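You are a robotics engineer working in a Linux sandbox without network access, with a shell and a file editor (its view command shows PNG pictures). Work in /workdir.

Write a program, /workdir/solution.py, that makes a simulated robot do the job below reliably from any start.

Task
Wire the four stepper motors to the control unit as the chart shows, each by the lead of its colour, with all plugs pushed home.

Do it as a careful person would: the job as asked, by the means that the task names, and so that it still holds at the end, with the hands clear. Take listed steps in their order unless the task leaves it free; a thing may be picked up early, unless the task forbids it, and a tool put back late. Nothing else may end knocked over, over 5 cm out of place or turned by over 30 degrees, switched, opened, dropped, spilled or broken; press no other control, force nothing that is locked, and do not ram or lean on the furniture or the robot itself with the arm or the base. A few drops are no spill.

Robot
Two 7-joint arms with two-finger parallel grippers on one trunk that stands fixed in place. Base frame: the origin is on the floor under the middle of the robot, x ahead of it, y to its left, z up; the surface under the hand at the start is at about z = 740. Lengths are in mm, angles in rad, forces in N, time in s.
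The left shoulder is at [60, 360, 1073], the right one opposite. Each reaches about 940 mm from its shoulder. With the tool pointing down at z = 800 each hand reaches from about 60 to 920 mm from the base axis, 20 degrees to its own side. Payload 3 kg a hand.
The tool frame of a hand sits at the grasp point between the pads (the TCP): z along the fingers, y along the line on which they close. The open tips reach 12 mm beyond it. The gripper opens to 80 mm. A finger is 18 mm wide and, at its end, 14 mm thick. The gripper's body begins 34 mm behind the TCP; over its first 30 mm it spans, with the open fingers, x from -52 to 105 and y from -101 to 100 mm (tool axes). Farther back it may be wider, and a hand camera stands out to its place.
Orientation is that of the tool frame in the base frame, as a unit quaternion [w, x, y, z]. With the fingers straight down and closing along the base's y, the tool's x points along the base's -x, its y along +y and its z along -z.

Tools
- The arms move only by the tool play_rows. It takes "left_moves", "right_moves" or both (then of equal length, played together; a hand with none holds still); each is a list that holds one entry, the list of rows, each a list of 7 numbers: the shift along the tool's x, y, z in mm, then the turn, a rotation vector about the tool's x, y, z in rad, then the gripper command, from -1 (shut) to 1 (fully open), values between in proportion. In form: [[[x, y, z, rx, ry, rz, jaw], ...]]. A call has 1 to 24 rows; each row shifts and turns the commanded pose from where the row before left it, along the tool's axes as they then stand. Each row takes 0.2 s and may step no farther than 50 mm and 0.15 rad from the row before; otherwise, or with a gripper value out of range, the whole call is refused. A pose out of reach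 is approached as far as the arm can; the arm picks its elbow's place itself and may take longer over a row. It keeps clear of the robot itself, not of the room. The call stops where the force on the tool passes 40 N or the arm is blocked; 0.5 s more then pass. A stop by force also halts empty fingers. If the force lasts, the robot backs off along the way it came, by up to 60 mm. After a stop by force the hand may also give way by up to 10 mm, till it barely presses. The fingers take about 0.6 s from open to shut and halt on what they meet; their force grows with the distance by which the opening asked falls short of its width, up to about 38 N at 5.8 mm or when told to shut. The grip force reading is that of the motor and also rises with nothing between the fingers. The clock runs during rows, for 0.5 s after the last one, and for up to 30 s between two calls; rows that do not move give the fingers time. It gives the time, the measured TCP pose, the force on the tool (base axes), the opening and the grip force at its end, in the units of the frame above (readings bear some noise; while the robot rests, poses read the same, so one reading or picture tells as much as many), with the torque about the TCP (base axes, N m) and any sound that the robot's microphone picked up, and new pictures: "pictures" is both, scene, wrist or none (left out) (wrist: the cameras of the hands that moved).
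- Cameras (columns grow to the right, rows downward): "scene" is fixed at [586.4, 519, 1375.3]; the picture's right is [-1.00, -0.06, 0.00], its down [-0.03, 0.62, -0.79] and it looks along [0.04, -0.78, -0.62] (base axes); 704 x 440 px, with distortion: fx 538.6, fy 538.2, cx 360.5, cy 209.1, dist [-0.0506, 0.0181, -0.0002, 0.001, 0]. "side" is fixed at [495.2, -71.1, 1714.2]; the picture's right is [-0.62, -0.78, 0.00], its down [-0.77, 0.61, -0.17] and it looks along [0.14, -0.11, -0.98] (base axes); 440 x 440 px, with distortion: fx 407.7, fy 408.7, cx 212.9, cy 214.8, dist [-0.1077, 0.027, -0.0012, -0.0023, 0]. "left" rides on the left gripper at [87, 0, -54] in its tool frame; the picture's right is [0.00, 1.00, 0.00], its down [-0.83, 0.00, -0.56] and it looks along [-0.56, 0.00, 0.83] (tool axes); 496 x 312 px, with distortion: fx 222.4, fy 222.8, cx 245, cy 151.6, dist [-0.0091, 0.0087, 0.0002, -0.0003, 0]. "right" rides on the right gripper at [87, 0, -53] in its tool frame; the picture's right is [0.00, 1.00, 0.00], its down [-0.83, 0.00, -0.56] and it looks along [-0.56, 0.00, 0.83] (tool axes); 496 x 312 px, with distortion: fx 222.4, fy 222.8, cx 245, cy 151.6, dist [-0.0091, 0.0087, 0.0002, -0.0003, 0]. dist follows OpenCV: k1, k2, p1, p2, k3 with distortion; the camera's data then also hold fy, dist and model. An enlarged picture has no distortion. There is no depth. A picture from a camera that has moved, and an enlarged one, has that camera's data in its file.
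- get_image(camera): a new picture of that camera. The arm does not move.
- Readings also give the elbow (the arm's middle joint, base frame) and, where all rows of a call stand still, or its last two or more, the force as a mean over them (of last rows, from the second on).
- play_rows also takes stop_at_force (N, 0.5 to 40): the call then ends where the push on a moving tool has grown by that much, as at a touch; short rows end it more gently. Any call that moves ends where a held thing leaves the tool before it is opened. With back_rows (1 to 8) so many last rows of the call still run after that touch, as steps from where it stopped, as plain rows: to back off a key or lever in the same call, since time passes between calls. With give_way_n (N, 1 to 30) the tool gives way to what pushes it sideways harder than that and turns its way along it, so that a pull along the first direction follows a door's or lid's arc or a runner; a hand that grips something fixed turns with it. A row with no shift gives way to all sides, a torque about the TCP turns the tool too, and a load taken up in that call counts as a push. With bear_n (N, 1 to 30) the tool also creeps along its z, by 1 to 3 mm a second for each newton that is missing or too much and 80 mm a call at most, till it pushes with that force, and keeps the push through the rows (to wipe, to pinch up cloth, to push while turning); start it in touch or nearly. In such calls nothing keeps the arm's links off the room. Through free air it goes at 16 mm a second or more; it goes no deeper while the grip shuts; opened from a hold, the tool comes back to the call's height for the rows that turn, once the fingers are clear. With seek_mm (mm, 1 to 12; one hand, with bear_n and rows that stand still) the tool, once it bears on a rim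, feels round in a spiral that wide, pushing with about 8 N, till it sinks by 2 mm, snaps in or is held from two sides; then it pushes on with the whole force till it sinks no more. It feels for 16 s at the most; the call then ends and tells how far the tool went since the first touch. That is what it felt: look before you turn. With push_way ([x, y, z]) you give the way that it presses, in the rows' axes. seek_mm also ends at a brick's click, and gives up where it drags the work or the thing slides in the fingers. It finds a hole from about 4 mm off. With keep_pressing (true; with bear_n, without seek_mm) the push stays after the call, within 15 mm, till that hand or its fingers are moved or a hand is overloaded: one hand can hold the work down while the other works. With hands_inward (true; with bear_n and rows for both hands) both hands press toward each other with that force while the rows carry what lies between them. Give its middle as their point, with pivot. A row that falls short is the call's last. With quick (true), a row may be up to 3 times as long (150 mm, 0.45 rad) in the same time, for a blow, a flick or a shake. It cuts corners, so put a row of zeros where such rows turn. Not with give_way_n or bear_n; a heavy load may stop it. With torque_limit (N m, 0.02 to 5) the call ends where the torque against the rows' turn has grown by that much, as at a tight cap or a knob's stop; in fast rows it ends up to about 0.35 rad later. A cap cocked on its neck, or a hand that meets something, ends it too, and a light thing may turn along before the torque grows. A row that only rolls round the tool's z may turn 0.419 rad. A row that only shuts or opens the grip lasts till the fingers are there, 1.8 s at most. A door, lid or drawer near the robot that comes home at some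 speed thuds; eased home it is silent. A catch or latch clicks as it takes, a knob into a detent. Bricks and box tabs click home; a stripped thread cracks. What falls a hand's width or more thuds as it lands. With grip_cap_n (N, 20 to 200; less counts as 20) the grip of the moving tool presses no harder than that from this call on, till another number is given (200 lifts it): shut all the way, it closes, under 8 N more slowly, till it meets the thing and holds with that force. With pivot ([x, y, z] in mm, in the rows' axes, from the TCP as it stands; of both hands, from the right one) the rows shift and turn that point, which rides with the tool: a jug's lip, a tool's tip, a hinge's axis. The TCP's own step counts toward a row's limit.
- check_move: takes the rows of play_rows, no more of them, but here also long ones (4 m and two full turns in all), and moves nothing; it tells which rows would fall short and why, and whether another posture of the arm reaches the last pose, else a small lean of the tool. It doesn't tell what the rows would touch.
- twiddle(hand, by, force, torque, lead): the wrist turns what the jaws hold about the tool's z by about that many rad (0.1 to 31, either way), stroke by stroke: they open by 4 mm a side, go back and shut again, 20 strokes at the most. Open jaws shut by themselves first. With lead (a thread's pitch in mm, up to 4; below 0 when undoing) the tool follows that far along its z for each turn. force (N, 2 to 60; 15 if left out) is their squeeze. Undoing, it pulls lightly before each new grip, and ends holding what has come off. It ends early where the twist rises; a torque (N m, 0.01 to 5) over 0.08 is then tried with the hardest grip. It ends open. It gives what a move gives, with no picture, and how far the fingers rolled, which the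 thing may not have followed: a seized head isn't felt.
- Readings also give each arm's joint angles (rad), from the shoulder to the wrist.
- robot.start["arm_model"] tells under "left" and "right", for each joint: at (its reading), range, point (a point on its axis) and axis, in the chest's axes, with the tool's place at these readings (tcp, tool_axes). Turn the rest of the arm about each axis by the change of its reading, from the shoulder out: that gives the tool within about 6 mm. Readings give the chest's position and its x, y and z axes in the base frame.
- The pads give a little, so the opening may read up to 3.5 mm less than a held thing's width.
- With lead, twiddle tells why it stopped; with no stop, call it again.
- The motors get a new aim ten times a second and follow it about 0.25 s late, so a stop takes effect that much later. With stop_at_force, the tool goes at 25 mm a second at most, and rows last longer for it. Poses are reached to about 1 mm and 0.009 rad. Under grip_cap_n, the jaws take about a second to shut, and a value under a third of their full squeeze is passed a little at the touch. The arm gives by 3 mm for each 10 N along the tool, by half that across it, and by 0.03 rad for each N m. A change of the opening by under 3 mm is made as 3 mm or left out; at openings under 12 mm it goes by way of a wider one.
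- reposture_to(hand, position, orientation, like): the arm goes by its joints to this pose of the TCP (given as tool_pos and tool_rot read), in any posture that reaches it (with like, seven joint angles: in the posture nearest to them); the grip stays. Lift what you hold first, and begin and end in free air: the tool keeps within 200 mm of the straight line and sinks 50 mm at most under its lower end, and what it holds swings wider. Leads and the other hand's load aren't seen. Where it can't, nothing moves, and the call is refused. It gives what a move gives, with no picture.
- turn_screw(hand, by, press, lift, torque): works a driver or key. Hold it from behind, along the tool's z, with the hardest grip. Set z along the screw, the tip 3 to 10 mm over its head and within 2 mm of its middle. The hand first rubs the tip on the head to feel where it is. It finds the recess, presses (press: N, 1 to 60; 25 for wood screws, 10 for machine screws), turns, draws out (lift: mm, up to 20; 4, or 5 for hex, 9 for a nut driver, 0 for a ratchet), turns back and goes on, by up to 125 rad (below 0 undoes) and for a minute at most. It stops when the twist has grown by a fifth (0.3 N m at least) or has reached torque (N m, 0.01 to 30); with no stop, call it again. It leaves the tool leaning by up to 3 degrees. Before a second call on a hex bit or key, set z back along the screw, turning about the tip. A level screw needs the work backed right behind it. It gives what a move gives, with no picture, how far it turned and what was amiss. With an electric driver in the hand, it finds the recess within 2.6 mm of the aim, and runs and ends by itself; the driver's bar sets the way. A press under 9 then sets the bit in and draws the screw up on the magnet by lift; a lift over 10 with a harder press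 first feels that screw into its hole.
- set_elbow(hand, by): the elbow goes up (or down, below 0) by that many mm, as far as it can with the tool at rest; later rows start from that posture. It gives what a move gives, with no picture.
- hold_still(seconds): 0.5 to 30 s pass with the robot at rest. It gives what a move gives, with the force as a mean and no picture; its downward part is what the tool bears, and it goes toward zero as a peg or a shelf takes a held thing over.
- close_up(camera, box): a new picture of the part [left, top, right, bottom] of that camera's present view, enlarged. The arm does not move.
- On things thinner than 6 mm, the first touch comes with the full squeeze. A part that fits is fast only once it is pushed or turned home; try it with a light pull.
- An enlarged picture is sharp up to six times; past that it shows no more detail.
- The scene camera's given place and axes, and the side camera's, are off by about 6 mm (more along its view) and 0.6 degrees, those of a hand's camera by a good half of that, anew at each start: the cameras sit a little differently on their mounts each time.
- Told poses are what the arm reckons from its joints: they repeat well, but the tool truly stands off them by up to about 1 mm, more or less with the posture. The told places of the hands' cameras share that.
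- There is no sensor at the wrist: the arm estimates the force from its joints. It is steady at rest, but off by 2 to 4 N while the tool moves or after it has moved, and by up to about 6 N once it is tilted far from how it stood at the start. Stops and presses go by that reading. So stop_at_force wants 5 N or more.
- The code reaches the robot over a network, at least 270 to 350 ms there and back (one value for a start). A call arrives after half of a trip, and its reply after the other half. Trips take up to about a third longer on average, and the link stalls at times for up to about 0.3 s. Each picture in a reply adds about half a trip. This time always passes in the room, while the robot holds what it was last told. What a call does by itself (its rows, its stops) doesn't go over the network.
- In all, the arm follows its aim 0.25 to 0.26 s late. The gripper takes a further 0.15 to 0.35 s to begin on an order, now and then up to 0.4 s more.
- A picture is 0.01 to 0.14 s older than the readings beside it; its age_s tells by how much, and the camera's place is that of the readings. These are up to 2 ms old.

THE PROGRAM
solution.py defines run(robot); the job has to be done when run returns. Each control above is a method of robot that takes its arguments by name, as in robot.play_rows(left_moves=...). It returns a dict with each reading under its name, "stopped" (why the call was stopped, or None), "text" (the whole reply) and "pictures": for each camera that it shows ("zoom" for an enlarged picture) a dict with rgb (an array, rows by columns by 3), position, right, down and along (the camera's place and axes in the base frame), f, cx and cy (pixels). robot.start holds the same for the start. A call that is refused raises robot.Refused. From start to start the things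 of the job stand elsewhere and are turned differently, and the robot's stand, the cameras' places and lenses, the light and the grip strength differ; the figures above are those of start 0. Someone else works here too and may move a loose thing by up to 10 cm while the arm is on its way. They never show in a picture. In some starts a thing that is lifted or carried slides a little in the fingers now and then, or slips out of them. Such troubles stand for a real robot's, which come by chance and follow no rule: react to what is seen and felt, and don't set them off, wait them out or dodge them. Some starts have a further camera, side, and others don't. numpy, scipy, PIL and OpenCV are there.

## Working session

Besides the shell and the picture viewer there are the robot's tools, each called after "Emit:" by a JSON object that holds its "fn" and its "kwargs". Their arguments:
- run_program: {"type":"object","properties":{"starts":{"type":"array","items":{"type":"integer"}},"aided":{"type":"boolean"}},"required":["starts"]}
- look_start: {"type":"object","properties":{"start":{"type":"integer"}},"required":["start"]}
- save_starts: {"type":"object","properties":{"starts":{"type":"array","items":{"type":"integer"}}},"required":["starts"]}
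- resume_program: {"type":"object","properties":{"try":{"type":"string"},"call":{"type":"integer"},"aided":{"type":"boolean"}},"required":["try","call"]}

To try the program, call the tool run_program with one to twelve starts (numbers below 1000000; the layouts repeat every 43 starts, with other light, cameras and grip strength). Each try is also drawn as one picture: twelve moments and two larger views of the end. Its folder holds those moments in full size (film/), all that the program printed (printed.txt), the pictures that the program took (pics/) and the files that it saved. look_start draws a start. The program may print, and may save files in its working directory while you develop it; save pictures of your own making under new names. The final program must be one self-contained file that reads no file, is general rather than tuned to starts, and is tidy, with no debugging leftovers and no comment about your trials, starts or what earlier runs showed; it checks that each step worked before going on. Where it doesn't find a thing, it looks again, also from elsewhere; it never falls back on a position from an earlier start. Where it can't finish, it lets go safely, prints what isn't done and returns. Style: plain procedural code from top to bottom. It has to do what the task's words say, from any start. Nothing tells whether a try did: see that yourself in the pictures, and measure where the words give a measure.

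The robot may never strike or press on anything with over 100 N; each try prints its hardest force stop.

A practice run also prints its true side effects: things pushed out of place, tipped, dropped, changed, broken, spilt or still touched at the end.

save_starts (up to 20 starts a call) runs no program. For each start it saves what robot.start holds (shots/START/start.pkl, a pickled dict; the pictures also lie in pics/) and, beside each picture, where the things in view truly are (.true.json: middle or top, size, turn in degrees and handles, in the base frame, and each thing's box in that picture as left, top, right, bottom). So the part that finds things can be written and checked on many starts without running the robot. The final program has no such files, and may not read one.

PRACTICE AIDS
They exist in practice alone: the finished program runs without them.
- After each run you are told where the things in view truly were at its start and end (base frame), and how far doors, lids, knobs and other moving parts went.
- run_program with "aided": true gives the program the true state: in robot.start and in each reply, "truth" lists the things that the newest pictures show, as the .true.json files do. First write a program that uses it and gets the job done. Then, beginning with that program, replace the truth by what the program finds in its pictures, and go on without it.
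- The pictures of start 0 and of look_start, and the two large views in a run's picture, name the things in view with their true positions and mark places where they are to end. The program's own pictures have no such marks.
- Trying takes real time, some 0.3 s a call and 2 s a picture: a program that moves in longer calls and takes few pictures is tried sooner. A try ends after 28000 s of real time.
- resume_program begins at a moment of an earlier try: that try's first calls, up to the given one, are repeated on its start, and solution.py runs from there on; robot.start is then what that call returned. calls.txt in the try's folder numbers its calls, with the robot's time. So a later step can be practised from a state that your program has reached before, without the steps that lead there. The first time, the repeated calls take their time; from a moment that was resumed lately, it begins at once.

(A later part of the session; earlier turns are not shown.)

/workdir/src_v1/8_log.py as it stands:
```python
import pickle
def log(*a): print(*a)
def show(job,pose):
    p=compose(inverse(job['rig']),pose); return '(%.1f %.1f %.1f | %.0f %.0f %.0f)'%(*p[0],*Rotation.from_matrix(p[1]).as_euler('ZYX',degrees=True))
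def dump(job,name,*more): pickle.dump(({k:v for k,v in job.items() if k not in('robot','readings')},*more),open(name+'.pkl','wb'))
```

```bash
cd /workdir && cat src/6_grasp.py
```

```text
# ---------------------------------------------------------------- choosing a grasp

HAND_BODY = np.vstack([lattice((-19, 0, 19), np.linspace(-97, 97, 21), (-35,)), lattice((-21, 21), (-101, 101), (-44,)),
                       lattice((-30, 30), np.linspace(-95, 95, 11), (-90,)),
                       lattice((-52, -40, -29), (-17, 0, 17), (-46,)),
                       lattice((96,), (-13, 13), (-50,)), lattice((77, 109), (-13, 13), (-64,))])
PLUG_POINTS = np.vstack([lattice(np.linspace(-26, 0, 5), (-8, 0, 8), (6.5,)), lattice((9,), (-5, 5), (4,)), [[-33, 0, 3]]])
PINCH_OPENING = 16.
DRAG_COST, DRAG_LIFT = 6., 10.


def finger_points(width):
    half = np.vstack([lattice((-8.5, 8.5), (0, 14), (12,)), lattice((-9.5, 9.5), (0, 14.5), (10, -6)),
                      lattice((-10.5, 10.5), (26,), (-25,))]) + [0, width / 2, 0]
    return np.vstack([half, half * [1, -1, 1]])


def rig_boxes(job):
    """What the hand must stay clear of, as the lower and upper corners of boxes in rig axes."""
    boxes = [((-1, -250, -50), (70, 250, 11)), ((0, -97, -50), UNIT_BOX[1])]
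    for y in MOTOR_Y:
        boxes += [((0, y - 13, -50), (16, y + 13, 53)), ((14, y - 22, -50), (58, y + 22, 68)),
                  ((26, y - 9, -50), (46, y + 9, 96))]
    for socket in job["plugged"]:
        boxes.append(((-34, job["socket_y"][socket] - 8, -50), (0, job["socket_y"][socket] + 8, SOCKET_Z + 6.5)))
    return np.array(boxes, float)


def rig_clearance(job, tool, width):
    points = to_local(job["rig"], to_base(tool, np.vstack([HAND_BODY, finger_points(width)])))[:, None]
    boxes = rig_boxes(job)
    return np.maximum(boxes[:, 0] - points, points - boxes[:, 1]).max(axis=2).min()


def reach_margin(hand, tool):
    """How far the arm is from being stretched out, in mm; below zero also where the wrist can't turn so far."""
    offset = to_base(tool, [0, 0, -207]) - SHOULDER[hand]
    along = offset @ tool[1][:, 2]
    twist = wrap(SIDE[hand] * (heading(tool[1][:, 1]) - 90 - heading(offset)) + 45)
    return min(719 - np.hypot(np.sqrt(offset @ offset - along ** 2) - 88, along), 2 * (140 - abs(twist)))


def obstacles(scene, end, own):
    """Points along the cables, but for those near the given piece of this end's own, and points on solid things."""
    cables = []
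    for colour, cable in scene["cables"].items():
        points = np.vstack([cable, (cable[1:] + cable[:-1]) / 2])
        cables += [point for point in points if nearest(point, cable) < CABLE_STEP
                   and (colour != end["colour"] or nearest(point, own) > 7)]
    solids = [to_base(other["plug"], PLUG_POINTS) for other in scene["ends"] if other is not end]
    solids += [thing + lattice((-7, 7), (-7, 7), (0,)) for thing in scene["things"]]
    return np.reshape(cables, (-1, 3)), np.vstack([np.zeros((0, 3)), *solids])


def finger_room(points, tool, width):
    """How far points lie outside of the space that the open fingers sweep, or enclose, on their way down."""
    local = to_local((to_base(tool, [0, 0, 12]), turn("z", heading(tool[1][:, 1]) - 90)), points)
    height = np.maximum(local[:, 2], 0)
    lean = height * np.tan(np.arcsin(np.cross(tool[1][:, 1], UP) @ tool[1][:, 2]))
    outside = [abs(local[:, 0] + lean / 2) - 9.5 - abs(lean) / 2,
               abs(local[:, 1]) - width / 2 - 14.5 - np.clip(.6 * (height - 18), 0, 12), -local[:, 2]]
    return np.max(outside, axis=0).min(initial=50.)


def crowding(job, cables, solids, tool, width):
    """The cost of what lies in the way of a grasp."""
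    clearance = rig_clearance(job, tool, width)
    if clearance < 2:
        return np.inf
    return (max(0., 5 - clearance) / 2 + 1.2 * max(0., 5 - finger_room(cables, tool, width))
            + 4 * max(0., 2 - finger_room(solids, tool, width))
            + 8 * sum(np.linalg.norm(tool[0] - place) < 8 for place in job["tried"]))


def above_table(tool, width, gap):
    """The tool drawn back along its fingers till they are a gap over the table, and by how much it rose."""
    rise = max(0., TABLE_Z + gap - to_base(tool, finger_points(width))[:, 2].min())
    return (tool[0] + rise * tool[1][:, 2] / tool[1][2, 2], tool[1]), rise


def held_pose(tool, plug):
    """Where a plug will be, in tool axes, once the pads have shut on it."""
    return to_local(tool, plug[0]) * [1, 0, 1], FINGERS_DOWN @ turn("y", np.degrees(np.arcsin(plug[1][:, 0] @ tool[1][:, 2])))


def tool_for(target, held, offset):
    """The tool's pose that puts the held plug at an offset from a target pose."""
    return compose((to_base(target, offset), target[1]), inverse(held))


def best_grip(job, scene, end, plug, socket, hands):
    """The cheapest grip on a plug's body, nose away from the camera, by a hand that reaches the socket with it."""
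    cables, solids = obstacles(scene, end, end["cable"][:6])
    yaw, pitch, lean = Rotation.from_matrix(plug[1]).as_euler("ZYX", degrees=True)
    best = {"cost": np.inf}
    for tilt, roll, skew in itertools.product((11, 5, 0, 17, 24), (0, -4, 4, -8, 8, -12, 12), (0, -12, 12, -22, 22)):
        width = 22 + .42 * abs(skew) + .15 * abs(lean - roll)
        rotation = hand_rotation(yaw + skew, tilt + np.clip(-pitch, -20, 6), roll)
        tool, rise = above_table((to_base(plug, [-13.8, 0, 0]) - 7.5 * rotation[:, 2], rotation), width, .6)
        cost = abs(tilt - 11) / 6 + abs(roll) / 6 + abs(skew) / 8 + abs(lean - roll) / 8 + rise / 2
        if abs(lean - roll) > 24 or rise + abs(roll) / 7 > 7.3 or cost > best["cost"]:
            continue
        cost += crowding(job, cables, solids, tool, width)
        seated = tool_for(socket_pose(job, socket), held_pose(tool, plug), [0, 0, 0])
        if rig_clearance(job, seated, 26) < 1.5:
            continue
        for hand in hands:
            margin = min(reach_margin(hand, tool), reach_margin(hand, seated))
            total = cost + max(0., 40 - margin) / 15
            if margin > 4 and total < best["cost"]:
                best = {"cost": total, "hand": hand, "tool": tool, "width": width}
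    return best


def cable_pinches(job, scene, end):
    """Ways to pinch the cable behind a plug, as (cost, index along the cable, tool pose)."""
    pinches = []
    for index in range(2, 42, 2):
        piece = end["cable"][max(index - 3, 0):index + 4]
        cables, solids = obstacles(scene, end, piece)
        place, way = end["cable"][index], end["cable"][index + 1] - end["cable"][index - 1]
        if to_local(job["rig"], place)[0] < job["table_edge"] - 60:
            continue
        for about in (0, 180):
            ways = []
            for tilt, skew in itertools.product((0, 11), (0, -20, 20)):
                rotation = hand_rotation(heading(way) + about + skew, tilt)
                tool, _ = above_table((place - 6 * rotation[:, 2], rotation), PINCH_OPENING, 0.)
                ways.append((tilt / 11 + abs(skew) / 12 + crowding(job, cables, solids, tool, PINCH_OPENING), index, tool))
            pinches.append(min(ways, key=lambda pinch: pinch[0]))
    return [pinch for pinch in pinches if pinch[0] < 25]


def dragged(plug, swing, back, aside, share=1.):
    """The motion, or a share of it, that turns a lying plug, draws it back along its new heading, and aside."""
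    start = body_middle(plug), turn("z", heading(plug[1][:, 0]))
    shift = turn("z", swing) @ start[1] @ [-back * share ** .7, aside * share ** 1.4, 0]
    return compose((start[0] + shift, turn("z", share * swing) @ start[1]), inverse(start))


def lying_cost(job, others, plug, socket):
    """How awkward a plug would be to take to its socket from this pose."""
    x, y, _ = to_local(job["rig"], body_middle(plug))
    yaw = heading(plug[1][:, 0])
    tool = np.append(body_middle(plug)[:2], TABLE_Z + 13), hand_rotation(yaw, 11)
    seated = tool_for(socket_pose(job, socket), (np.array([-14., 0., 12.]), FINGERS_DOWN @ turn("y", 24)), [0, 0, 0])
    margin = max(min(reach_margin(hand, tool), reach_margin(hand, seated) + 20) for hand in HANDS)
    return (max(0., x + 65 + 50 * abs(np.sin(np.radians(yaw - heading(job["rig"][1][:, 0]))))) / 3
            + max(0., job["table_edge"] + 45 - x) + max(0., abs(y) - 250) + max(0., 25 - margin)
            + max(0., 14 - finger_room(others, tool, 22)) / 1.5 + abs(y - job["socket_y"][socket]) / 60)


def best_drag(job, scene, end, socket):
    """The cheapest way to draw a plug by its cable to where it is easy to grip.

    Pinched close behind its tail, the plug follows the hand. Pinched farther back, it only trails, and so
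    does the lead's other plug.
    """
    colour = end["colour"]
    partners = [other for other in scene["ends"] if other["colour"] == colour and other is not end]
    others = np.vstack(obstacles(dict(scene, ends=[other for other in scene["ends"] if other["colour"] != colour]),
                                 end, end["cable"] if partners else end["cable"][:-20]))
    partner = np.reshape([to_base(other["plug"], PLUG_POINTS) for other in partners], (-1, 3))
    anchors = [to_base(socket_pose(job, other), TAIL_END) for other in job["wiring"][colour] if other in job["plugged"]]
    pinches = cable_pinches(job, scene, end)
    plans = []
    for close, moves in ((True, lattice(range(-60, 61, 20), range(0, 121, 20), range(-100, 101, 20))),
                         (False, lattice((-32, -16, 0, 16, 32), range(20, 121, 20), (0,)))):
        places = []
        for swing, back, aside in moves:
            motion = dragged(end["plug"], swing, back, aside)
            around = np.vstack([others, partner if close else to_base(motion, partner)])
            places.append((lying_cost(job, around, compose(motion, end["plug"]), socket)
                           + np.hypot(back, aside) / 25 + abs(swing) / 25, swing, back, aside))
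        plans += [(cost + index / 8 + place[0], index, tool, place[1:]) for cost, index, tool in pinches
                  if (index <= 12) == close for place in sorted(places)[:40]]
    best = {"cost": np.inf}
    for cost, index, tool, shifts in sorted(plans, key=lambda plan: plan[0]):
        if cost > best["cost"]:
            break
        path = [compose(dragged(end["plug"], *shifts, share), tool) for share in np.linspace(0, 1, 6)]
        slack = .75 * CABLE_STEP * (CABLE_STEPS - index)
        hand = max(HANDS, key=lambda hand: min(reach_margin(hand, pose) for pose in path))
        cost += sum(max(0., -finger_room(others, (place + DRAG_LIFT * UP, rotation), 4)) / 4 for place, rotation in path[1:])
        if (cost < best["cost"] and to_local(job["rig"], path[-1][0])[0] > job["table_edge"] - 30
                and all(nearest(anchor, [path[-1][0]]) < max(slack, nearest(anchor, [tool[0]])) for anchor in anchors)
                and all(reach_margin(hand, pose) > 6 and rig_clearance(job, pose, 4) > 1.9 for pose in path)):
            best = {"cost": cost, "hand": hand, "path": path, "index": index, "log": (np.int32(shifts).tolist(), show(job, compose(dragged(end["plug"], *shifts), end["plug"])))}
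    return best


def free_sockets(job, colour):
    return [socket for socket in job["wiring"][colour] if socket not in job["plugged"]]


def socket_for(job, scene, end):
    """The socket that a loose end belongs in: the one that it sticks in, or else the one that leaves no loop."""
    sockets = sorted(free_sockets(job, end["colour"]), key=job["socket_y"].get)
    for socket in sockets:
        if in_mouth(job, end["plug"], socket):
            return socket
    for other in scene["ends"]:
        if other["colour"] == end["colour"] and other is not end:
            left = (end["plug"][0] - other["plug"][0]) @ np.cross(UP, end["plug"][1][:, 0] + other["plug"][1][:, 0]) > 0
            return sockets[-1] if left else sockets[0]
    return max(sockets, key=lambda socket: socket not in PORT_Y)


def in_mouth(job, plug, socket):
    return np.all(abs(to_local(socket_pose(job, socket), plug[0]) + [5, 0, 0]) < [9, 7, 11])


def delay_for(job, scene, end, socket):
    """How much sooner other steps should come.

    A long lead spans the table once it is in, and a short one roofs over what lies between its sockets. So
    the short leads go into their motors first, then the long leads are wired, and then the short ones.
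    """
    if in_mouth(job, end["plug"], socket):
        return -20.
    long = np.ptp([job["socket_y"][other] for other in job["wiring"][end["colour"]]]) > 160
    if len(free_sockets(job, end["colour"])) == 1:
        delay = 0. if long else 45.
    elif long:
        delay = 16. if socket in PORT_Y else 12.
    else:
        delay = 50. if socket in PORT_Y else 10.
    places = [to_local(socket_pose(job, socket), body_middle(other["plug"]))
              for other in scene["ends"] if other["colour"] != end["colour"]]
    return delay + (not long) * 20 * any(x > -130 and abs(y) < 26 for x, y, _ in places)


def choose_step(job, scene):
    """The best next step: to plug an end in, or to drag one clear first. None if there is no way on."""
    best = {"cost": np.inf}
    sockets = [socket_for(job, scene, end) for end in scene["ends"]]
    steps = sorted(((delay_for(job, scene, end, socket), end, socket) for end, socket in zip(scene["ends"], sockets)),
                   key=lambda step: step[0])
    for delay, end, socket in steps:
        if end["seen"] and delay < best["cost"]:
            grip = best_grip(job, scene, end, end["plug"], socket, HANDS)
            log('   grip',end['colour'],socket,show(job,end['plug']),delay,round(grip['cost'],1))
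            if grip["cost"] + delay < best["cost"]:
                best = dict(grip, cost=grip["cost"] + delay, end=end, socket=socket)
    for delay, end, socket in steps:
        delay += DRAG_COST + 8 * (len(free_sockets(job, end["colour"])) == 2)
        if delay < best["cost"] and not in_mouth(job, end["plug"], socket):
            drag = best_drag(job, scene, end, socket)
            log('   drag',end['colour'],socket,show(job,end['plug']),delay,round(drag['cost'],1),drag.get('index'),drag.get('log'))
            if drag["cost"] + delay < best["cost"]:
                best = dict(drag, cost=drag["cost"] + delay, end=end, socket=socket)
    return best if best["cost"] < np.inf else None
```

```bash
cd /workdir && cat src/7_handling.py src/8_log.py dev_v2.py t4.py t5.py
```

```text
# ---------------------------------------------------------------- picking, dragging and plugging

PLUG_CORNERS = np.vstack([lattice((-26, 0), (-8, 8), (-6.5, 6.5)), [[NOSE_LENGTH, 0, 0]]])


def see_plug(job, hand, colour, plug):
    """A loose plug's exact pose from close by, or None where it isn't there any more."""
    view = look_closely(job, hand, to_base(plug, PLUG_CORNERS), 9)
    fits = [fit_plug([view], colour, (plug[0], plug[1] @ turn("x", roll)), (3, 3, 2, 20, 10, 10), (5, 3, 2, 1, .5), .5)
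            for roll in (0, 90)]
    pose, body_share, _ = max(fits, key=lambda fit: 2 * fit[1] + fit[2])
    log('  see',['%.2f %.2f'%f[1:] for f in fits],show(job,pose))
    return upright(pose) if body_share > .5 else None


def see_held_plug(view, colour, held):
    """The pose of the held plug in tool axes, or None where no plug is seen between the fingers."""
    pose, body_share, nose_share = fit_plug([view], colour, compose(view["tool"], held), (4, 1, 3, 4, 8, 4),
                                            (3, 2, 1, .6, .4), .5)
    held = compose(inverse(view["tool"]), pose)
    log('  held',held[0].round(1),Rotation.from_matrix(FINGERS_DOWN@held[1]).as_rotvec(degrees=True).round(1),round(body_share,2),round(nose_share,2))
    return held if body_share > .4 else None


def see_socket(job, hand, colour, held, socket):
    """The held plug's pose in tool axes and the socket's pose, both from one picture; None for what isn't seen."""
    guess = socket_pose(job, socket)
    points = np.vstack([to_base(compose(tool_pose(job, hand), held), PLUG_CORNERS), to_base(guess, lattice((0,), (-7, 7), (-5, 5)))])
    view = look_closely(job, hand, points, 3)
    pose, (share,) = fit_pose(guess, (1, 3, 3, .2, .2, .2),
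                              lambda at, reach: rim_edges(view, at, reach, socket not in PORT_Y), (3.5, 2, 1, .5), .5)
    log('  socket',to_local(guess,pose[0]).round(1),round(share,2))
    return see_held_plug(view, colour, held), pose if share > .6 else None


def see_seated_plug(job, hand, colour, guess):
    """Where the plug in a socket is, seen from over it, or None."""
    view = look_closely(job, hand, to_base(guess, PLUG_CORNERS), 6)
    pose, body_share, _ = fit_plug([view], colour, guess, (4, 1, .7, 3, 3, 3), (3, 2, 1, .5), .5)
    log('  seated',to_local(guess,pose[0]).round(1),show(job,pose),round(body_share,2))
    return pose if body_share > .5 else None


def come_down(job, hand, tool, width):
    """Lower the open fingers to a grasp, feeling the way at the end. Returns how far short they stay."""
    job["tried"].append(tool[0])
    aim_jaws(job, hand, width)
    move(job, {hand: [raised(tool, CLEAR_HEIGHT), (tool[0] + 20 * UP, tool[1])]}, speed=70., settle=2)
    if move(job, {hand: [(tool[0] + 5 * UP, tool[1])]}, speed=20., stop_at_force=8):
        move(job, {hand: [tool]}, speed=7., settle=1, stop_at_force=6)
    log('  down',(tool_pose(job,hand)[0]-tool[0]).round(1),force(job,hand),(job['readings']['stopped'] or '')[:60])
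    return tool_pose(job, hand)[0][2] - tool[0][2]


def let_go(job, hand, width):
    """Open the fingers a little and take the hand straight up."""
    set_jaws(job, hand, width)
    move(job, {hand: [raised(tool_pose(job, hand), CLEAR_HEIGHT)]}, speed=60., settle=2)


def put_down(job, hand):
    """Lay whatever the hand holds on the table, away from the rig."""
    place, rotation = tool_pose(job, hand)
    x, y, height = to_local(job["rig"], place)
    clear = to_base(job["rig"], [min(x, -110.), y, height])
    move(job, {hand: [(clear, rotation), (np.append(clear[:2], TABLE_Z + 36), rotation)]}, speed=50.)
    move(job, {hand: [(np.append(clear[:2], TABLE_Z + 19), rotation)]}, speed=12., stop_at_force=6)
    let_go(job, hand, 26)


def drag_clear(job, step):
    """Pinch a cable and draw its plug over the table."""
    hand, end, index, path = step["hand"], step["end"], step["index"], step["path"]
    aim_jaws(job, hand, 44)
    travel(job, hand, raised(path[0], CLEAR_HEIGHT), settle=2)
    piece = end["cable"][index - 2:index + 3]
    view = look_closely(job, hand, piece, 15)
    spots = project(view, piece[:, None] + lattice(*[np.arange(-4, 5)] * 2, (0,)))
    if sample(np.float32(colour_masks(view)[end["colour"]]), spots).max(axis=1).mean() < .7:
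        log('  cable not seen')
        job["tried"].append(path[0][0])
        return
    come_down(job, hand, (path[0][0] - .5 * UP, path[0][1]), PINCH_OPENING)
    set_jaws(job, hand, 0)
    log('  pinch',opening(job,hand))
    if .6 < opening(job, hand) < 5.5:
        lift = DRAG_LIFT * UP
        move(job, {hand: [(place + lift, rotation) for place, rotation in path] + [(path[-1][0] + 4 * UP, path[-1][1])]}, speed=60.)
        log('  dragged',opening(job,hand),force(job,hand),job['readings']['stopped'])
    let_go(job, hand, PINCH_OPENING)


def pick(job, scene, step):
    """Grip a loose plug and lift it. Returns its pose in tool axes, or None."""
    hand, end = step["hand"], step["end"]
    aim_jaws(job, hand, 44)
    travel(job, hand, raised(step["tool"], max(CLEAR_HEIGHT, step["tool"][0][2] - TABLE_Z + 45)), settle=2)
    plug = see_plug(job, hand, end["colour"], end["plug"])
    grip = {} if plug is None else best_grip(job, scene, end, plug, step["socket"], [hand])
    if "tool" not in grip:
        job["tried"].append(step["tool"][0])
        return None
    log('  grasp',round(grip['cost'],1),show(job,(grip['tool'][0],grip['tool'][1]@FINGERS_DOWN)))
    if come_down(job, hand, grip["tool"], grip["width"]) < 4:
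        set_jaws(job, hand, 0)
    log('  shut',opening(job,hand),job['readings'][hand+'_grasp_force'])
    if not 14 < opening(job, hand) < 16.5:
        let_go(job, hand, grip["width"])
        return None
    tool = tool_pose(job, hand)
    held = held_pose(tool, plug)
    away = tool[0] - 16 * in_mouth(job, plug, step["socket"]) * job["rig"][1][:, 0], tool[1]
    move(job, {hand: [away, raised(away, CLEAR_HEIGHT)]}, speed=60., settle=1)
    held = see_held_plug(look_closely(job, hand, to_base(compose(tool_pose(job, hand), held), PLUG_CORNERS), 4), end["colour"], held)
    if held is None:
        put_down(job, hand)
    return held


def push_along(job, hand, held, distance, **options):
    """Move the held plug slowly along its nose. Returns whether nothing stopped it."""
    count = int(abs(distance) / 1.5) + 1
    row = [*(held[1][:, 0] * distance / count).tolist(), 0., 0., 0., job["jaw"][hand]]
    return play(job, {hand: [row] * count + still_rows(job, hand, 1)}, **options)


def depth_in(job, hand, held, mouth):
    return to_local(mouth, compose(tool_pose(job, hand), held)[0])[0]


def push_home(job, hand, held, mouth):
    """Feed the nose into the mouth and push till the plug snaps in, then ease off. Returns whether it did."""
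    move(job, {hand: [tool_for(mouth, held, [-13.5, 0, 0])]}, speed=25., settle=3)
    pre=to_local(mouth, compose(tool_pose(job, hand), held)[0]).round(1)
    free = push_along(job, hand, held, 6.5, stop_at_force=10)
    log('  enter',pre,free,round(depth_in(job, hand, held, mouth),1),force(job,hand))
    if not free and depth_in(job, hand, held, mouth) < -8.5:
        play(job, {hand: still_rows(job, hand, 2)}, bear_n=10, seek_mm=3, push_way=held[1][:, 0].tolist())
        log('  seek',to_local(mouth, compose(tool_pose(job, hand), held)[0]).round(1),job['readings']['text'][-200:])
        if depth_in(job, hand, held, mouth) < -8.5:
            return False
    aim = depth_in(job, hand, held, mouth)
    for goal in (4., 7., 10.):
        free = push_along(job, hand, held, goal - aim)
        snapped, aim = "snap" in job["readings"]["text"], goal
        log('  push',goal,free,snapped,to_local(mouth, compose(tool_pose(job, hand), held)[0]).round(1),force(job,hand))
        if snapped or not free:
            break
    if free:
        push_along(job, hand, held, min(0., depth_in(job, hand, held, mouth) + .7 - aim))
    return snapped


def plug_in(job, scene, step):
    """Take a loose plug to its socket, push it home and let go."""
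    hand, colour, socket = step["hand"], step["end"]["colour"], step["socket"]
    held = pick(job, scene, step)
    if held is None:
        return
    travel(job, hand, tool_for(socket_pose(job, socket), held, [-24, 0, -7]), speed=110., settle=3)
    for offset in ([-24, 0, -7], [-28, 0, -11], [-22, 0, -7]):
        if np.linalg.norm(tool_for(socket_pose(job, socket), held, offset)[0] - tool_pose(job, hand)[0]) > 3:
            move(job, {hand: [tool_for(socket_pose(job, socket), held, offset)]}, speed=25., settle=3)
        held, mouth = see_socket(job, hand, colour, held, socket)
        if held is None:
            break
        if mouth is None:
            continue
        snapped = push_home(job, hand, held, mouth)
        if snapped or depth_in(job, hand, held, mouth) > -6:
            let_go(job, hand, 26)
            plug = see_seated_plug(job, hand, colour, mouth)
            if snapped if plug is None else to_local(mouth, plug[0])[0] > (-2.5 if snapped else -1.2):
                job["plugged"][socket] = {"colour": colour, "hand": hand, "from": tool_pose(job, hand), "plug": plug}
            return
        push_along(job, hand, held, -16 - depth_in(job, hand, held, mouth))
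    put_down(job, hand)


import pickle,os
def log(*a):
    if os.path.exists('src'): print(*a)
    else: print(*a,file=open('log.txt','a'))
def show(job,pose):
    p=compose(inverse(job['rig']),pose); return '(%.0f %.0f %.0f|%.0f %.0f %.0f)'%(*p[0],*Rotation.from_matrix(p[1]).as_euler('ZYX',degrees=True))
def dump(job,name,sc): pickle.dump(({k:v for k,v in job.items() if k not in('robot','readings')},dict(sc,views=[{k:v for k,v in w.items() if k!='layers'} for w in sc['views']])),open(name+'.pkl','wb'))


def run(robot):
    job=new_job(robot); job['socket_y']=dict(PORT_Y,**dict(zip('ZXEY',MOTOR_Y)))
    job['wiring']={'red':('X','M1'),'green':('Y','M2'),'blue':('Z','M3'),'yellow':('E','M4')}
    find_cameras_and_rig(job)
    for n in range(20):
        scene=survey(job); dump(job,'s%02d'%n,scene)
        log('==',n,'t',job['readings']['t'],*job['plugged'])
        if len(job['plugged'])==8: break
        step=choose_step(job,scene)
        if step is None: break
        log('DO','drag' if 'path' in step else 'plug',step['end']['colour'],step['socket'],step['hand'],round(step['cost'],1))
        o='left' if step['hand']=='right' else 'right'
        move(job,{o:[rest_pose(o)]},speed=220)
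        if 'path' in step: drag_clear(job,step)
        else: plug_in(job,scene,step)
    print(n,*job['plugged'])
from dev import *
import sys,warnings; warnings.simplefilter('ignore')
WIRING={'red':('X','M1'),'green':('Y','M2'),'blue':('Z','M3'),'yellow':('E','M4')}
def ortho(job,views,z=3):
    g=to_base(job['rig'],lattice(np.arange(20,-270,-1.),np.arange(380,-400,-1.),(z,))).reshape(290,780,3)
    S=[]
    for v in views:
        p=project(v,g); im=cv2.remap(balanced(v),np.float32(p[...,0]),np.float32(p[...,1]),cv2.INTER_LINEAR); im[~visible(v,p)]=np.nan; S.append(im)
    return np.uint8(np.clip(np.nan_to_num(np.nanmedian(S,axis=0))*75,0,255))
COL=dict(red=(255,120,120),green=(120,255,120),blue=(140,170,255),yellow=(255,255,120))
def top(job,sc):
    im=ortho(job,sc['views']); px=lambda P:np.int32(np.stack([380-to_local(job['rig'],P)[...,1],20-to_local(job['rig'],P)[...,0]],-1))
    for c in LEADS:
        if len(sc['cables'][c]): cv2.polylines(im,[px(sc['cables'][c])],False,COL[c],1)
    for e in sc['ends']:
        cv2.polylines(im,[px(to_base(e['plug'],[[10,0,0],[0,8,0],[-26,8,0],[-26,-8,0],[0,-8,0]]))],True,(255,255,255) if e['seen'] else (255,0,255),1)
    for t in sc['things']: cv2.circle(im,px(t).tolist(),4,(255,0,255),1)
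    for s in job['plugged']: cv2.circle(im,px(socket_pose(job,s)[0]).tolist(),6,(255,255,255),-1)
    return im
def load(run,f):
    job,sc=pickle.load(open('runs/%s_start%s/s%02d.pkl'%(run,f.split(':')[0],int(f.split(':')[1])),'rb'))[:2]; job.setdefault('wiring',WIRING); return job,sc
if __name__=='__main__':
  ims=[]; redo='-r' in sys.argv; A=[a for a in sys.argv[2:] if a[0]!='-']
  for f in A:
    job,sc=load(sys.argv[1],f); t=time.time()
    if redo: sc=read_scene(job,sc['views']); print(f,round(time.time()-t,1))
    ims.append(top(job,sc))
  sheet(ims,2 if len(A)<9 else 3,780 if len(A)<9 else 560,tags=A)
from t4 import *
for f in sys.argv[2:]:
    job,sc=load(sys.argv[1],f); job.setdefault('tried',[])
    if 'ends' not in sc: sc=read_scene(job,sc['views'])
    t=time.time(); st=choose_step(job,sc); print(f,round(time.time()-t,1),st and (st['socket'],st['hand'],'path' in st,round(st['cost'],1)))
```

Emit:
{"fn": "run_program", "kwargs": {"starts": [1,2,8,10,13,20]}}

```text
start 1: the program ran to its end; ended at 624 s after 326 calls; force stops 0; side effects: none; picture: runs/011_start1/film.png
truly, at the start (base frame, mm): red lead middle [627.0, 118.0, 742.0]; red plug middle [591.0, 6.0, 746.0], turned 174.0 degrees; red plug middle [637.0, 1.0, 746.0], turned 174.0 degrees; green lead middle [703.0, -231.0, 742.0]; green plug middle [703.0, -113.0, 746.0], turned -11.0 degrees; green plug middle [748.0, -122.0, 746.0], turned -11.0 degrees; blue lead middle [736.0, 114.0, 742.0]; blue plug middle [699.0, 2.0, 746.0], turned 173.0 degrees; blue plug middle [745.0, -4.0, 746.0], turned 173.0 degrees; yellow lead middle [616.0, -246.0, 742.0]; yellow plug middle [583.0, -133.0, 746.0], turned 5.0 degrees; yellow plug middle [629.0, -129.0, 746.0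], turned 5.0 degrees; levelling nut middle [641.0, 298.0, 747.0], turned 0.0 degrees; levelling nut middle [641.0, 373.0, 747.0], turned 0.0 degrees; levelling nut middle [713.0, 310.0, 747.0], turned 0.0 degrees; levelling nut middle [713.0, 385.0, 747.0], turned 0.0 degrees
truly, at the end (base frame, mm): red lead middle [659.0, 83.0, 759.0]; red plug middle [772.0, 36.0, 780.0], turned -90.0 degrees; red plug middle [772.0, 120.0, 780.0], turned -90.0 degrees; green lead middle [674.0, -128.0, 764.0]; green plug middle [772.0, -8.0, 780.0], turned -89.0 degrees; green plug middle [772.0, -250.0, 780.0], turned -91.0 degrees; blue lead middle [674.0, 69.0, 763.0]; blue plug middle [772.0, -52.0, 780.0], turned -91.0 degrees; blue plug middle [772.0, 190.0, 780.0], turned -90.0 degrees; yellow lead middle [659.0, -145.0, 759.0]; yellow plug middle [772.0, -96.0, 780.0], turned -90.0 degrees; yellow plug middle [772.0, -180.0, 780.0], turned -89.0 degrees; levelling nut middle [713.0, 310.0, 747.0], turned 0.0 degrees; levelling nut middle [641.0, 298.0, 747.0], turned 0.0 degrees; linear bearing middle [789.0, 315.0, 751.0], turned -90.0 degrees; linear bearing middle [831.0, 315.0, 751.0], turned -90.0 degrees
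12 X E M2 Y M3 Z M1 M4

start 2: the program ran to its end; ended at 585 s after 311 calls; force stops 0; side effects: none; picture: runs/011_start2/film.png
truly, at the start (base frame, mm): red lead middle [574.0, 160.0, 742.0]; red plug middle [582.0, 43.0, 746.0], turned -165.0 degrees; red plug middle [627.0, 55.0, 746.0], turned -165.0 degrees; green lead middle [749.0, -269.0, 742.0]; green plug middle [705.0, -161.0, 746.0], turned 15.0 degrees; green plug middle [750.0, -149.0, 746.0], turned 15.0 degrees; blue lead middle [721.0, 60.0, 742.0]; blue plug middle [690.0, -53.0, 746.0], turned 176.0 degrees; blue plug middle [736.0, -57.0, 746.0], turned 176.0 degrees; yellow lead middle [649.0, -191.0, 742.0]; yellow plug middle [587.0, -90.0, 746.0], turned 21.0 degrees; yellow plug middle [630.0, -74.0, 746.0], turned 21.0 degrees; levelling nut middle [641.0, 298.0, 747.0], turned 0.0 degrees; levelling nut middle [641.0, 373.0, 747.0], turned 0.0 degrees; levelling nut middle [713.0, 310.0, 747.0], turned 0.0 degrees; levelling nut middle [713.0, 385.0, 747.0], turned 0.0 degrees
truly, at the end (base frame, mm): red lead middle [659.0, 84.0, 759.0]; red plug middle [772.0, 36.0, 780.0], turned -89.0 degrees; red plug middle [772.0, 120.0, 780.0], turned -90.0 degrees; green lead middle [690.0, -128.0, 765.0]; green plug middle [772.0, -8.0, 780.0], turned -91.0 degrees; green plug middle [772.0, -250.0, 780.0], turned -91.0 degrees; blue lead middle [675.0, 74.0, 761.0]; blue plug middle [772.0, -52.0, 780.0], turned -90.0 degrees; blue plug middle [772.0, 190.0, 780.0], turned -90.0 degrees; yellow lead middle [660.0, -147.0, 758.0]; yellow plug middle [772.0, -96.0, 780.0], turned -90.0 degrees; yellow plug middle [772.0, -180.0, 780.0], turned -90.0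 degrees; levelling nut middle [713.0, 310.0, 747.0], turned 0.0 degrees; levelling nut middle [641.0, 298.0, 747.0], turned 0.0 degrees; linear bearing middle [789.0, 315.0, 751.0], turned -90.0 degrees; linear bearing middle [831.0, 315.0, 751.0], turned -90.0 degrees
11 X M2 Y E M3 Z M1 M4

start 8: the program ran to its end; ended at 538 s after 294 calls; force stops 0; side effects: none; picture: runs/011_start8/film.png
truly, at the start (base frame, mm): red lead middle [597.0, 194.0, 742.0]; red plug middle [608.0, 77.0, 746.0], turned -163.0 degrees; red plug middle [652.0, 90.0, 746.0], turned -163.0 degrees; green lead middle [700.0, -209.0, 742.0]; green plug middle [702.0, -91.0, 746.0], turned -12.0 degrees; green plug middle [747.0, -100.0, 746.0], turned -12.0 degrees; blue lead middle [720.0, 176.0, 742.0]; blue plug middle [698.0, 60.0, 746.0], turned -179.0 degrees; blue plug middle [744.0, 60.0, 746.0], turned -179.0 degrees; yellow lead middle [582.0, -234.0, 742.0]; yellow plug middle [614.0, -121.0, 746.0], turned -27.0 degrees; yellow plug middle [655.0, -141.0, 746.0], turned -27.0 degrees; levelling nut middle [641.0, 298.0, 747.0], turned 0.0 degrees; levelling nut middle [713.0, 310.0, 747.0], turned 0.0 degrees; levelling nut middle [641.0, 373.0, 747.0], turned 0.0 degrees; linear bearing middle [789.0, 315.0, 751.0], turned -90.0 degrees
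truly, at the end (base frame, mm): red lead middle [659.0, 84.0, 759.0]; red plug middle [772.0, 36.0, 780.0], turned -90.0 degrees; red plug middle [772.0, 120.0, 780.0], turned -91.0 degrees; green lead middle [674.0, -128.0, 764.0]; green plug middle [772.0, -8.0, 780.0], turned -89.0 degrees; green plug middle [772.0, -250.0, 780.0], turned -91.0 degrees; blue lead middle [674.0, 68.0, 764.0]; blue plug middle [772.0, -52.0, 780.0], turned -90.0 degrees; blue plug middle [772.0, 190.0, 780.0], turned -90.0 degrees; yellow lead middle [659.0, -144.0, 759.0]; yellow plug middle [772.0, -96.0, 780.0], turned -90.0 degrees; yellow plug middle [772.0, -180.0, 780.0], turned -89.0 degrees; levelling nut middle [713.0, 310.0, 747.0], turned 0.0 degrees; levelling nut middle [641.0, 298.0, 747.0], turned 0.0 degrees; linear bearing middle [789.0, 315.0, 751.0], turned -90.0 degrees; linear bearing middle [831.0, 315.0, 751.0], turned -90.0 degrees
10 E X M2 Y M3 Z M4 M1

start 10: the program ran to its end; ended at 547 s after 291 calls; force stops 0; side effects: none; picture: runs/011_start10/film.png
truly, at the start (base frame, mm): red lead middle [599.0, 52.0, 742.0]; red plug middle [610.0, -65.0, 746.0], turned -163.0 degrees; red plug middle [654.0, -52.0, 746.0], turned -163.0 degrees; green lead middle [747.0, -281.0, 742.0]; green plug middle [710.0, -168.0, 746.0], turned 7.0 degrees; green plug middle [756.0, -163.0, 746.0], turned 7.0 degrees; blue lead middle [722.0, 57.0, 742.0]; blue plug middle [704.0, -59.0, 746.0], turned -178.0 degrees; blue plug middle [750.0, -57.0, 746.0], turned -178.0 degrees; yellow lead middle [643.0, -308.0, 742.0]; yellow plug middle [599.0, -199.0, 746.0], turned 11.0 degrees; yellow plug middle [645.0, -190.0, 746.0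], turned 10.0 degrees; levelling nut middle [641.0, 248.0, 747.0], turned 0.0 degrees; levelling nut middle [713.0, 260.0, 747.0], turned 0.0 degrees; levelling nut middle [641.0, 323.0, 747.0], turned 0.0 degrees; levelling nut middle [713.0, 335.0, 747.0], turned 0.0 degrees
truly, at the end (base frame, mm): red lead middle [659.0, 33.0, 759.0]; red plug middle [772.0, -14.0, 780.0], turned -89.0 degrees; red plug middle [772.0, 70.0, 780.0], turned -90.0 degrees; green lead middle [674.0, -179.0, 763.0]; green plug middle [772.0, -58.0, 780.0], turned -89.0 degrees; green plug middle [772.0, -300.0, 780.0], turned -91.0 degrees; blue lead middle [674.0, 18.0, 763.0]; blue plug middle [772.0, -102.0, 780.0], turned -91.0 degrees; blue plug middle [772.0, 140.0, 780.0], turned -89.0 degrees; yellow lead middle [660.0, -196.0, 759.0]; yellow plug middle [772.0, -146.0, 780.0], turned -90.0 degrees; yellow plug middle [772.0, -230.0, 780.0], turned -89.0 degrees; levelling nut middle [713.0, 260.0, 747.0], turned 0.0 degrees; levelling nut middle [641.0, 248.0, 747.0], turned 0.0 degrees; linear bearing middle [789.0, 265.0, 751.0], turned -90.0 degrees; linear bearing middle [831.0, 265.0, 751.0], turned -90.0 degrees
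10 E X M2 Y M3 Z M1 M4

start 13: the program ran to its end; ended at 727 s after 410 calls; force stops 1, the hardest at 40 N; side effects: none; picture: runs/011_start13/film.png
truly, at the start (base frame, mm): red lead middle [629.0, 124.0, 742.0]; red plug middle [618.0, 7.0, 746.0], turned -174.0 degrees; red plug middle [663.0, 12.0, 746.0], turned -174.0 degrees; green lead middle [703.0, -177.0, 743.0]; green plug middle [707.0, -61.0, 746.0], turned -14.0 degrees; green plug middle [753.0, -69.0, 746.0], turned -12.0 degrees; blue lead middle [712.0, 139.0, 742.0]; blue plug middle [709.0, 21.0, 746.0], turned -170.0 degrees; blue plug middle [754.0, 29.0, 746.0], turned -170.0 degrees; yellow lead middle [649.0, -233.0, 743.0]; yellow plug middle [599.0, -121.0, 746.0], turned 17.0 degrees; yellow plug middle [639.0, -124.0, 746.0], turned 22.0 degrees; levelling nut middle [641.0, 298.0, 747.0], turned 0.0 degrees; levelling nut middle [641.0, 373.0, 747.0], turned 0.0 degrees; levelling nut middle [713.0, 310.0, 747.0], turned 0.0 degrees; levelling nut middle [713.0, 385.0, 747.0], turned 0.0 degrees
truly, at the end (base frame, mm): red lead middle [638.0, 149.0, 751.0]; red plug middle [649.0, 29.0, 746.0], turned -153.0 degrees; red plug middle [772.0, 120.0, 780.0], turned -90.0 degrees; green lead middle [572.0, -237.0, 744.0]; green plug middle [682.0, -229.0, 747.0], turned 105.0 degrees; green plug middle [687.0, -250.0, 747.0], turned 76.0 degrees; blue lead middle [675.0, 66.0, 761.0]; blue plug middle [772.0, -52.0, 779.0], turned -90.0 degrees; blue plug middle [772.0, 190.0, 780.0], turned -90.0 degrees; yellow lead middle [627.0, -181.0, 751.0]; yellow plug middle [626.0, -39.0, 746.0], turned -14.0 degrees; yellow plug middle [771.0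, -181.0, 779.0], turned -86.0 degrees; levelling nut middle [641.0, 373.0, 747.0], turned 0.0 degrees; levelling nut middle [641.0, 298.0, 747.0], turned 0.0 degrees; levelling nut middle [713.0, 385.0, 747.0], turned 0.0 degrees; levelling nut middle [713.0, 310.0, 747.0], turned 0.0 degrees
19 E X M3 Z

start 20: the program ran to its end; ended at 527 s after 293 calls; force stops 0; side effects: none; picture: runs/011_start20/film.png
truly, at the start (base frame, mm): red lead middle [603.0, 127.0, 742.0]; red plug middle [607.0, 9.0, 746.0], turned -166.0 degrees; red plug middle [652.0, 20.0, 746.0], turned -166.0 degrees; green lead middle [729.0, -176.0, 742.0]; green plug middle [705.0, -61.0, 746.0], turned 1.0 degrees; green plug middle [751.0, -60.0, 746.0], turned 1.0 degrees; blue lead middle [732.0, 127.0, 742.0]; blue plug middle [697.0, 15.0, 746.0], turned 174.0 degrees; blue plug middle [743.0, 10.0, 746.0], turned 174.0 degrees; yellow lead middle [628.0, -210.0, 742.0]; yellow plug middle [615.0, -93.0, 746.0], turned -5.0 degrees; yellow plug middle [661.0, -97.0, 746.0], turned -5.0 degrees; levelling nut middle [641.0, 298.0, 747.0], turned 0.0 degrees; levelling nut middle [713.0, 310.0, 747.0], turned 0.0 degrees; linear bearing middle [789.0, 315.0, 751.0], turned -90.0 degrees; levelling nut middle [641.0, 373.0, 747.0], turned 0.0 degrees
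truly, at the end (base frame, mm): red lead middle [659.0, 84.0, 759.0]; red plug middle [772.0, 36.0, 780.0], turned -90.0 degrees; red plug middle [772.0, 120.0, 780.0], turned -90.0 degrees; green lead middle [673.0, -128.0, 765.0]; green plug middle [772.0, -8.0, 780.0], turned -88.0 degrees; green plug middle [772.0, -250.0, 780.0], turned -91.0 degrees; blue lead middle [674.0, 69.0, 764.0]; blue plug middle [772.0, -52.0, 780.0], turned -91.0 degrees; blue plug middle [772.0, 190.0, 780.0], turned -89.0 degrees; yellow lead middle [659.0, -144.0, 760.0]; yellow plug middle [772.0, -96.0, 780.0], turned -90.0 degrees; yellow plug middle [772.0, -180.0, 780.0], turned -89.0 degrees; levelling nut middle [713.0, 310.0, 747.0], turned 0.0 degrees; levelling nut middle [641.0, 298.0, 747.0], turned 0.0 degrees; linear bearing middle [789.0, 315.0, 751.0], turned -90.0 degrees; linear bearing middle [831.0, 315.0, 751.0], turned -90.0 degrees
10 X E M2 Y M3 Z M1 M4
```

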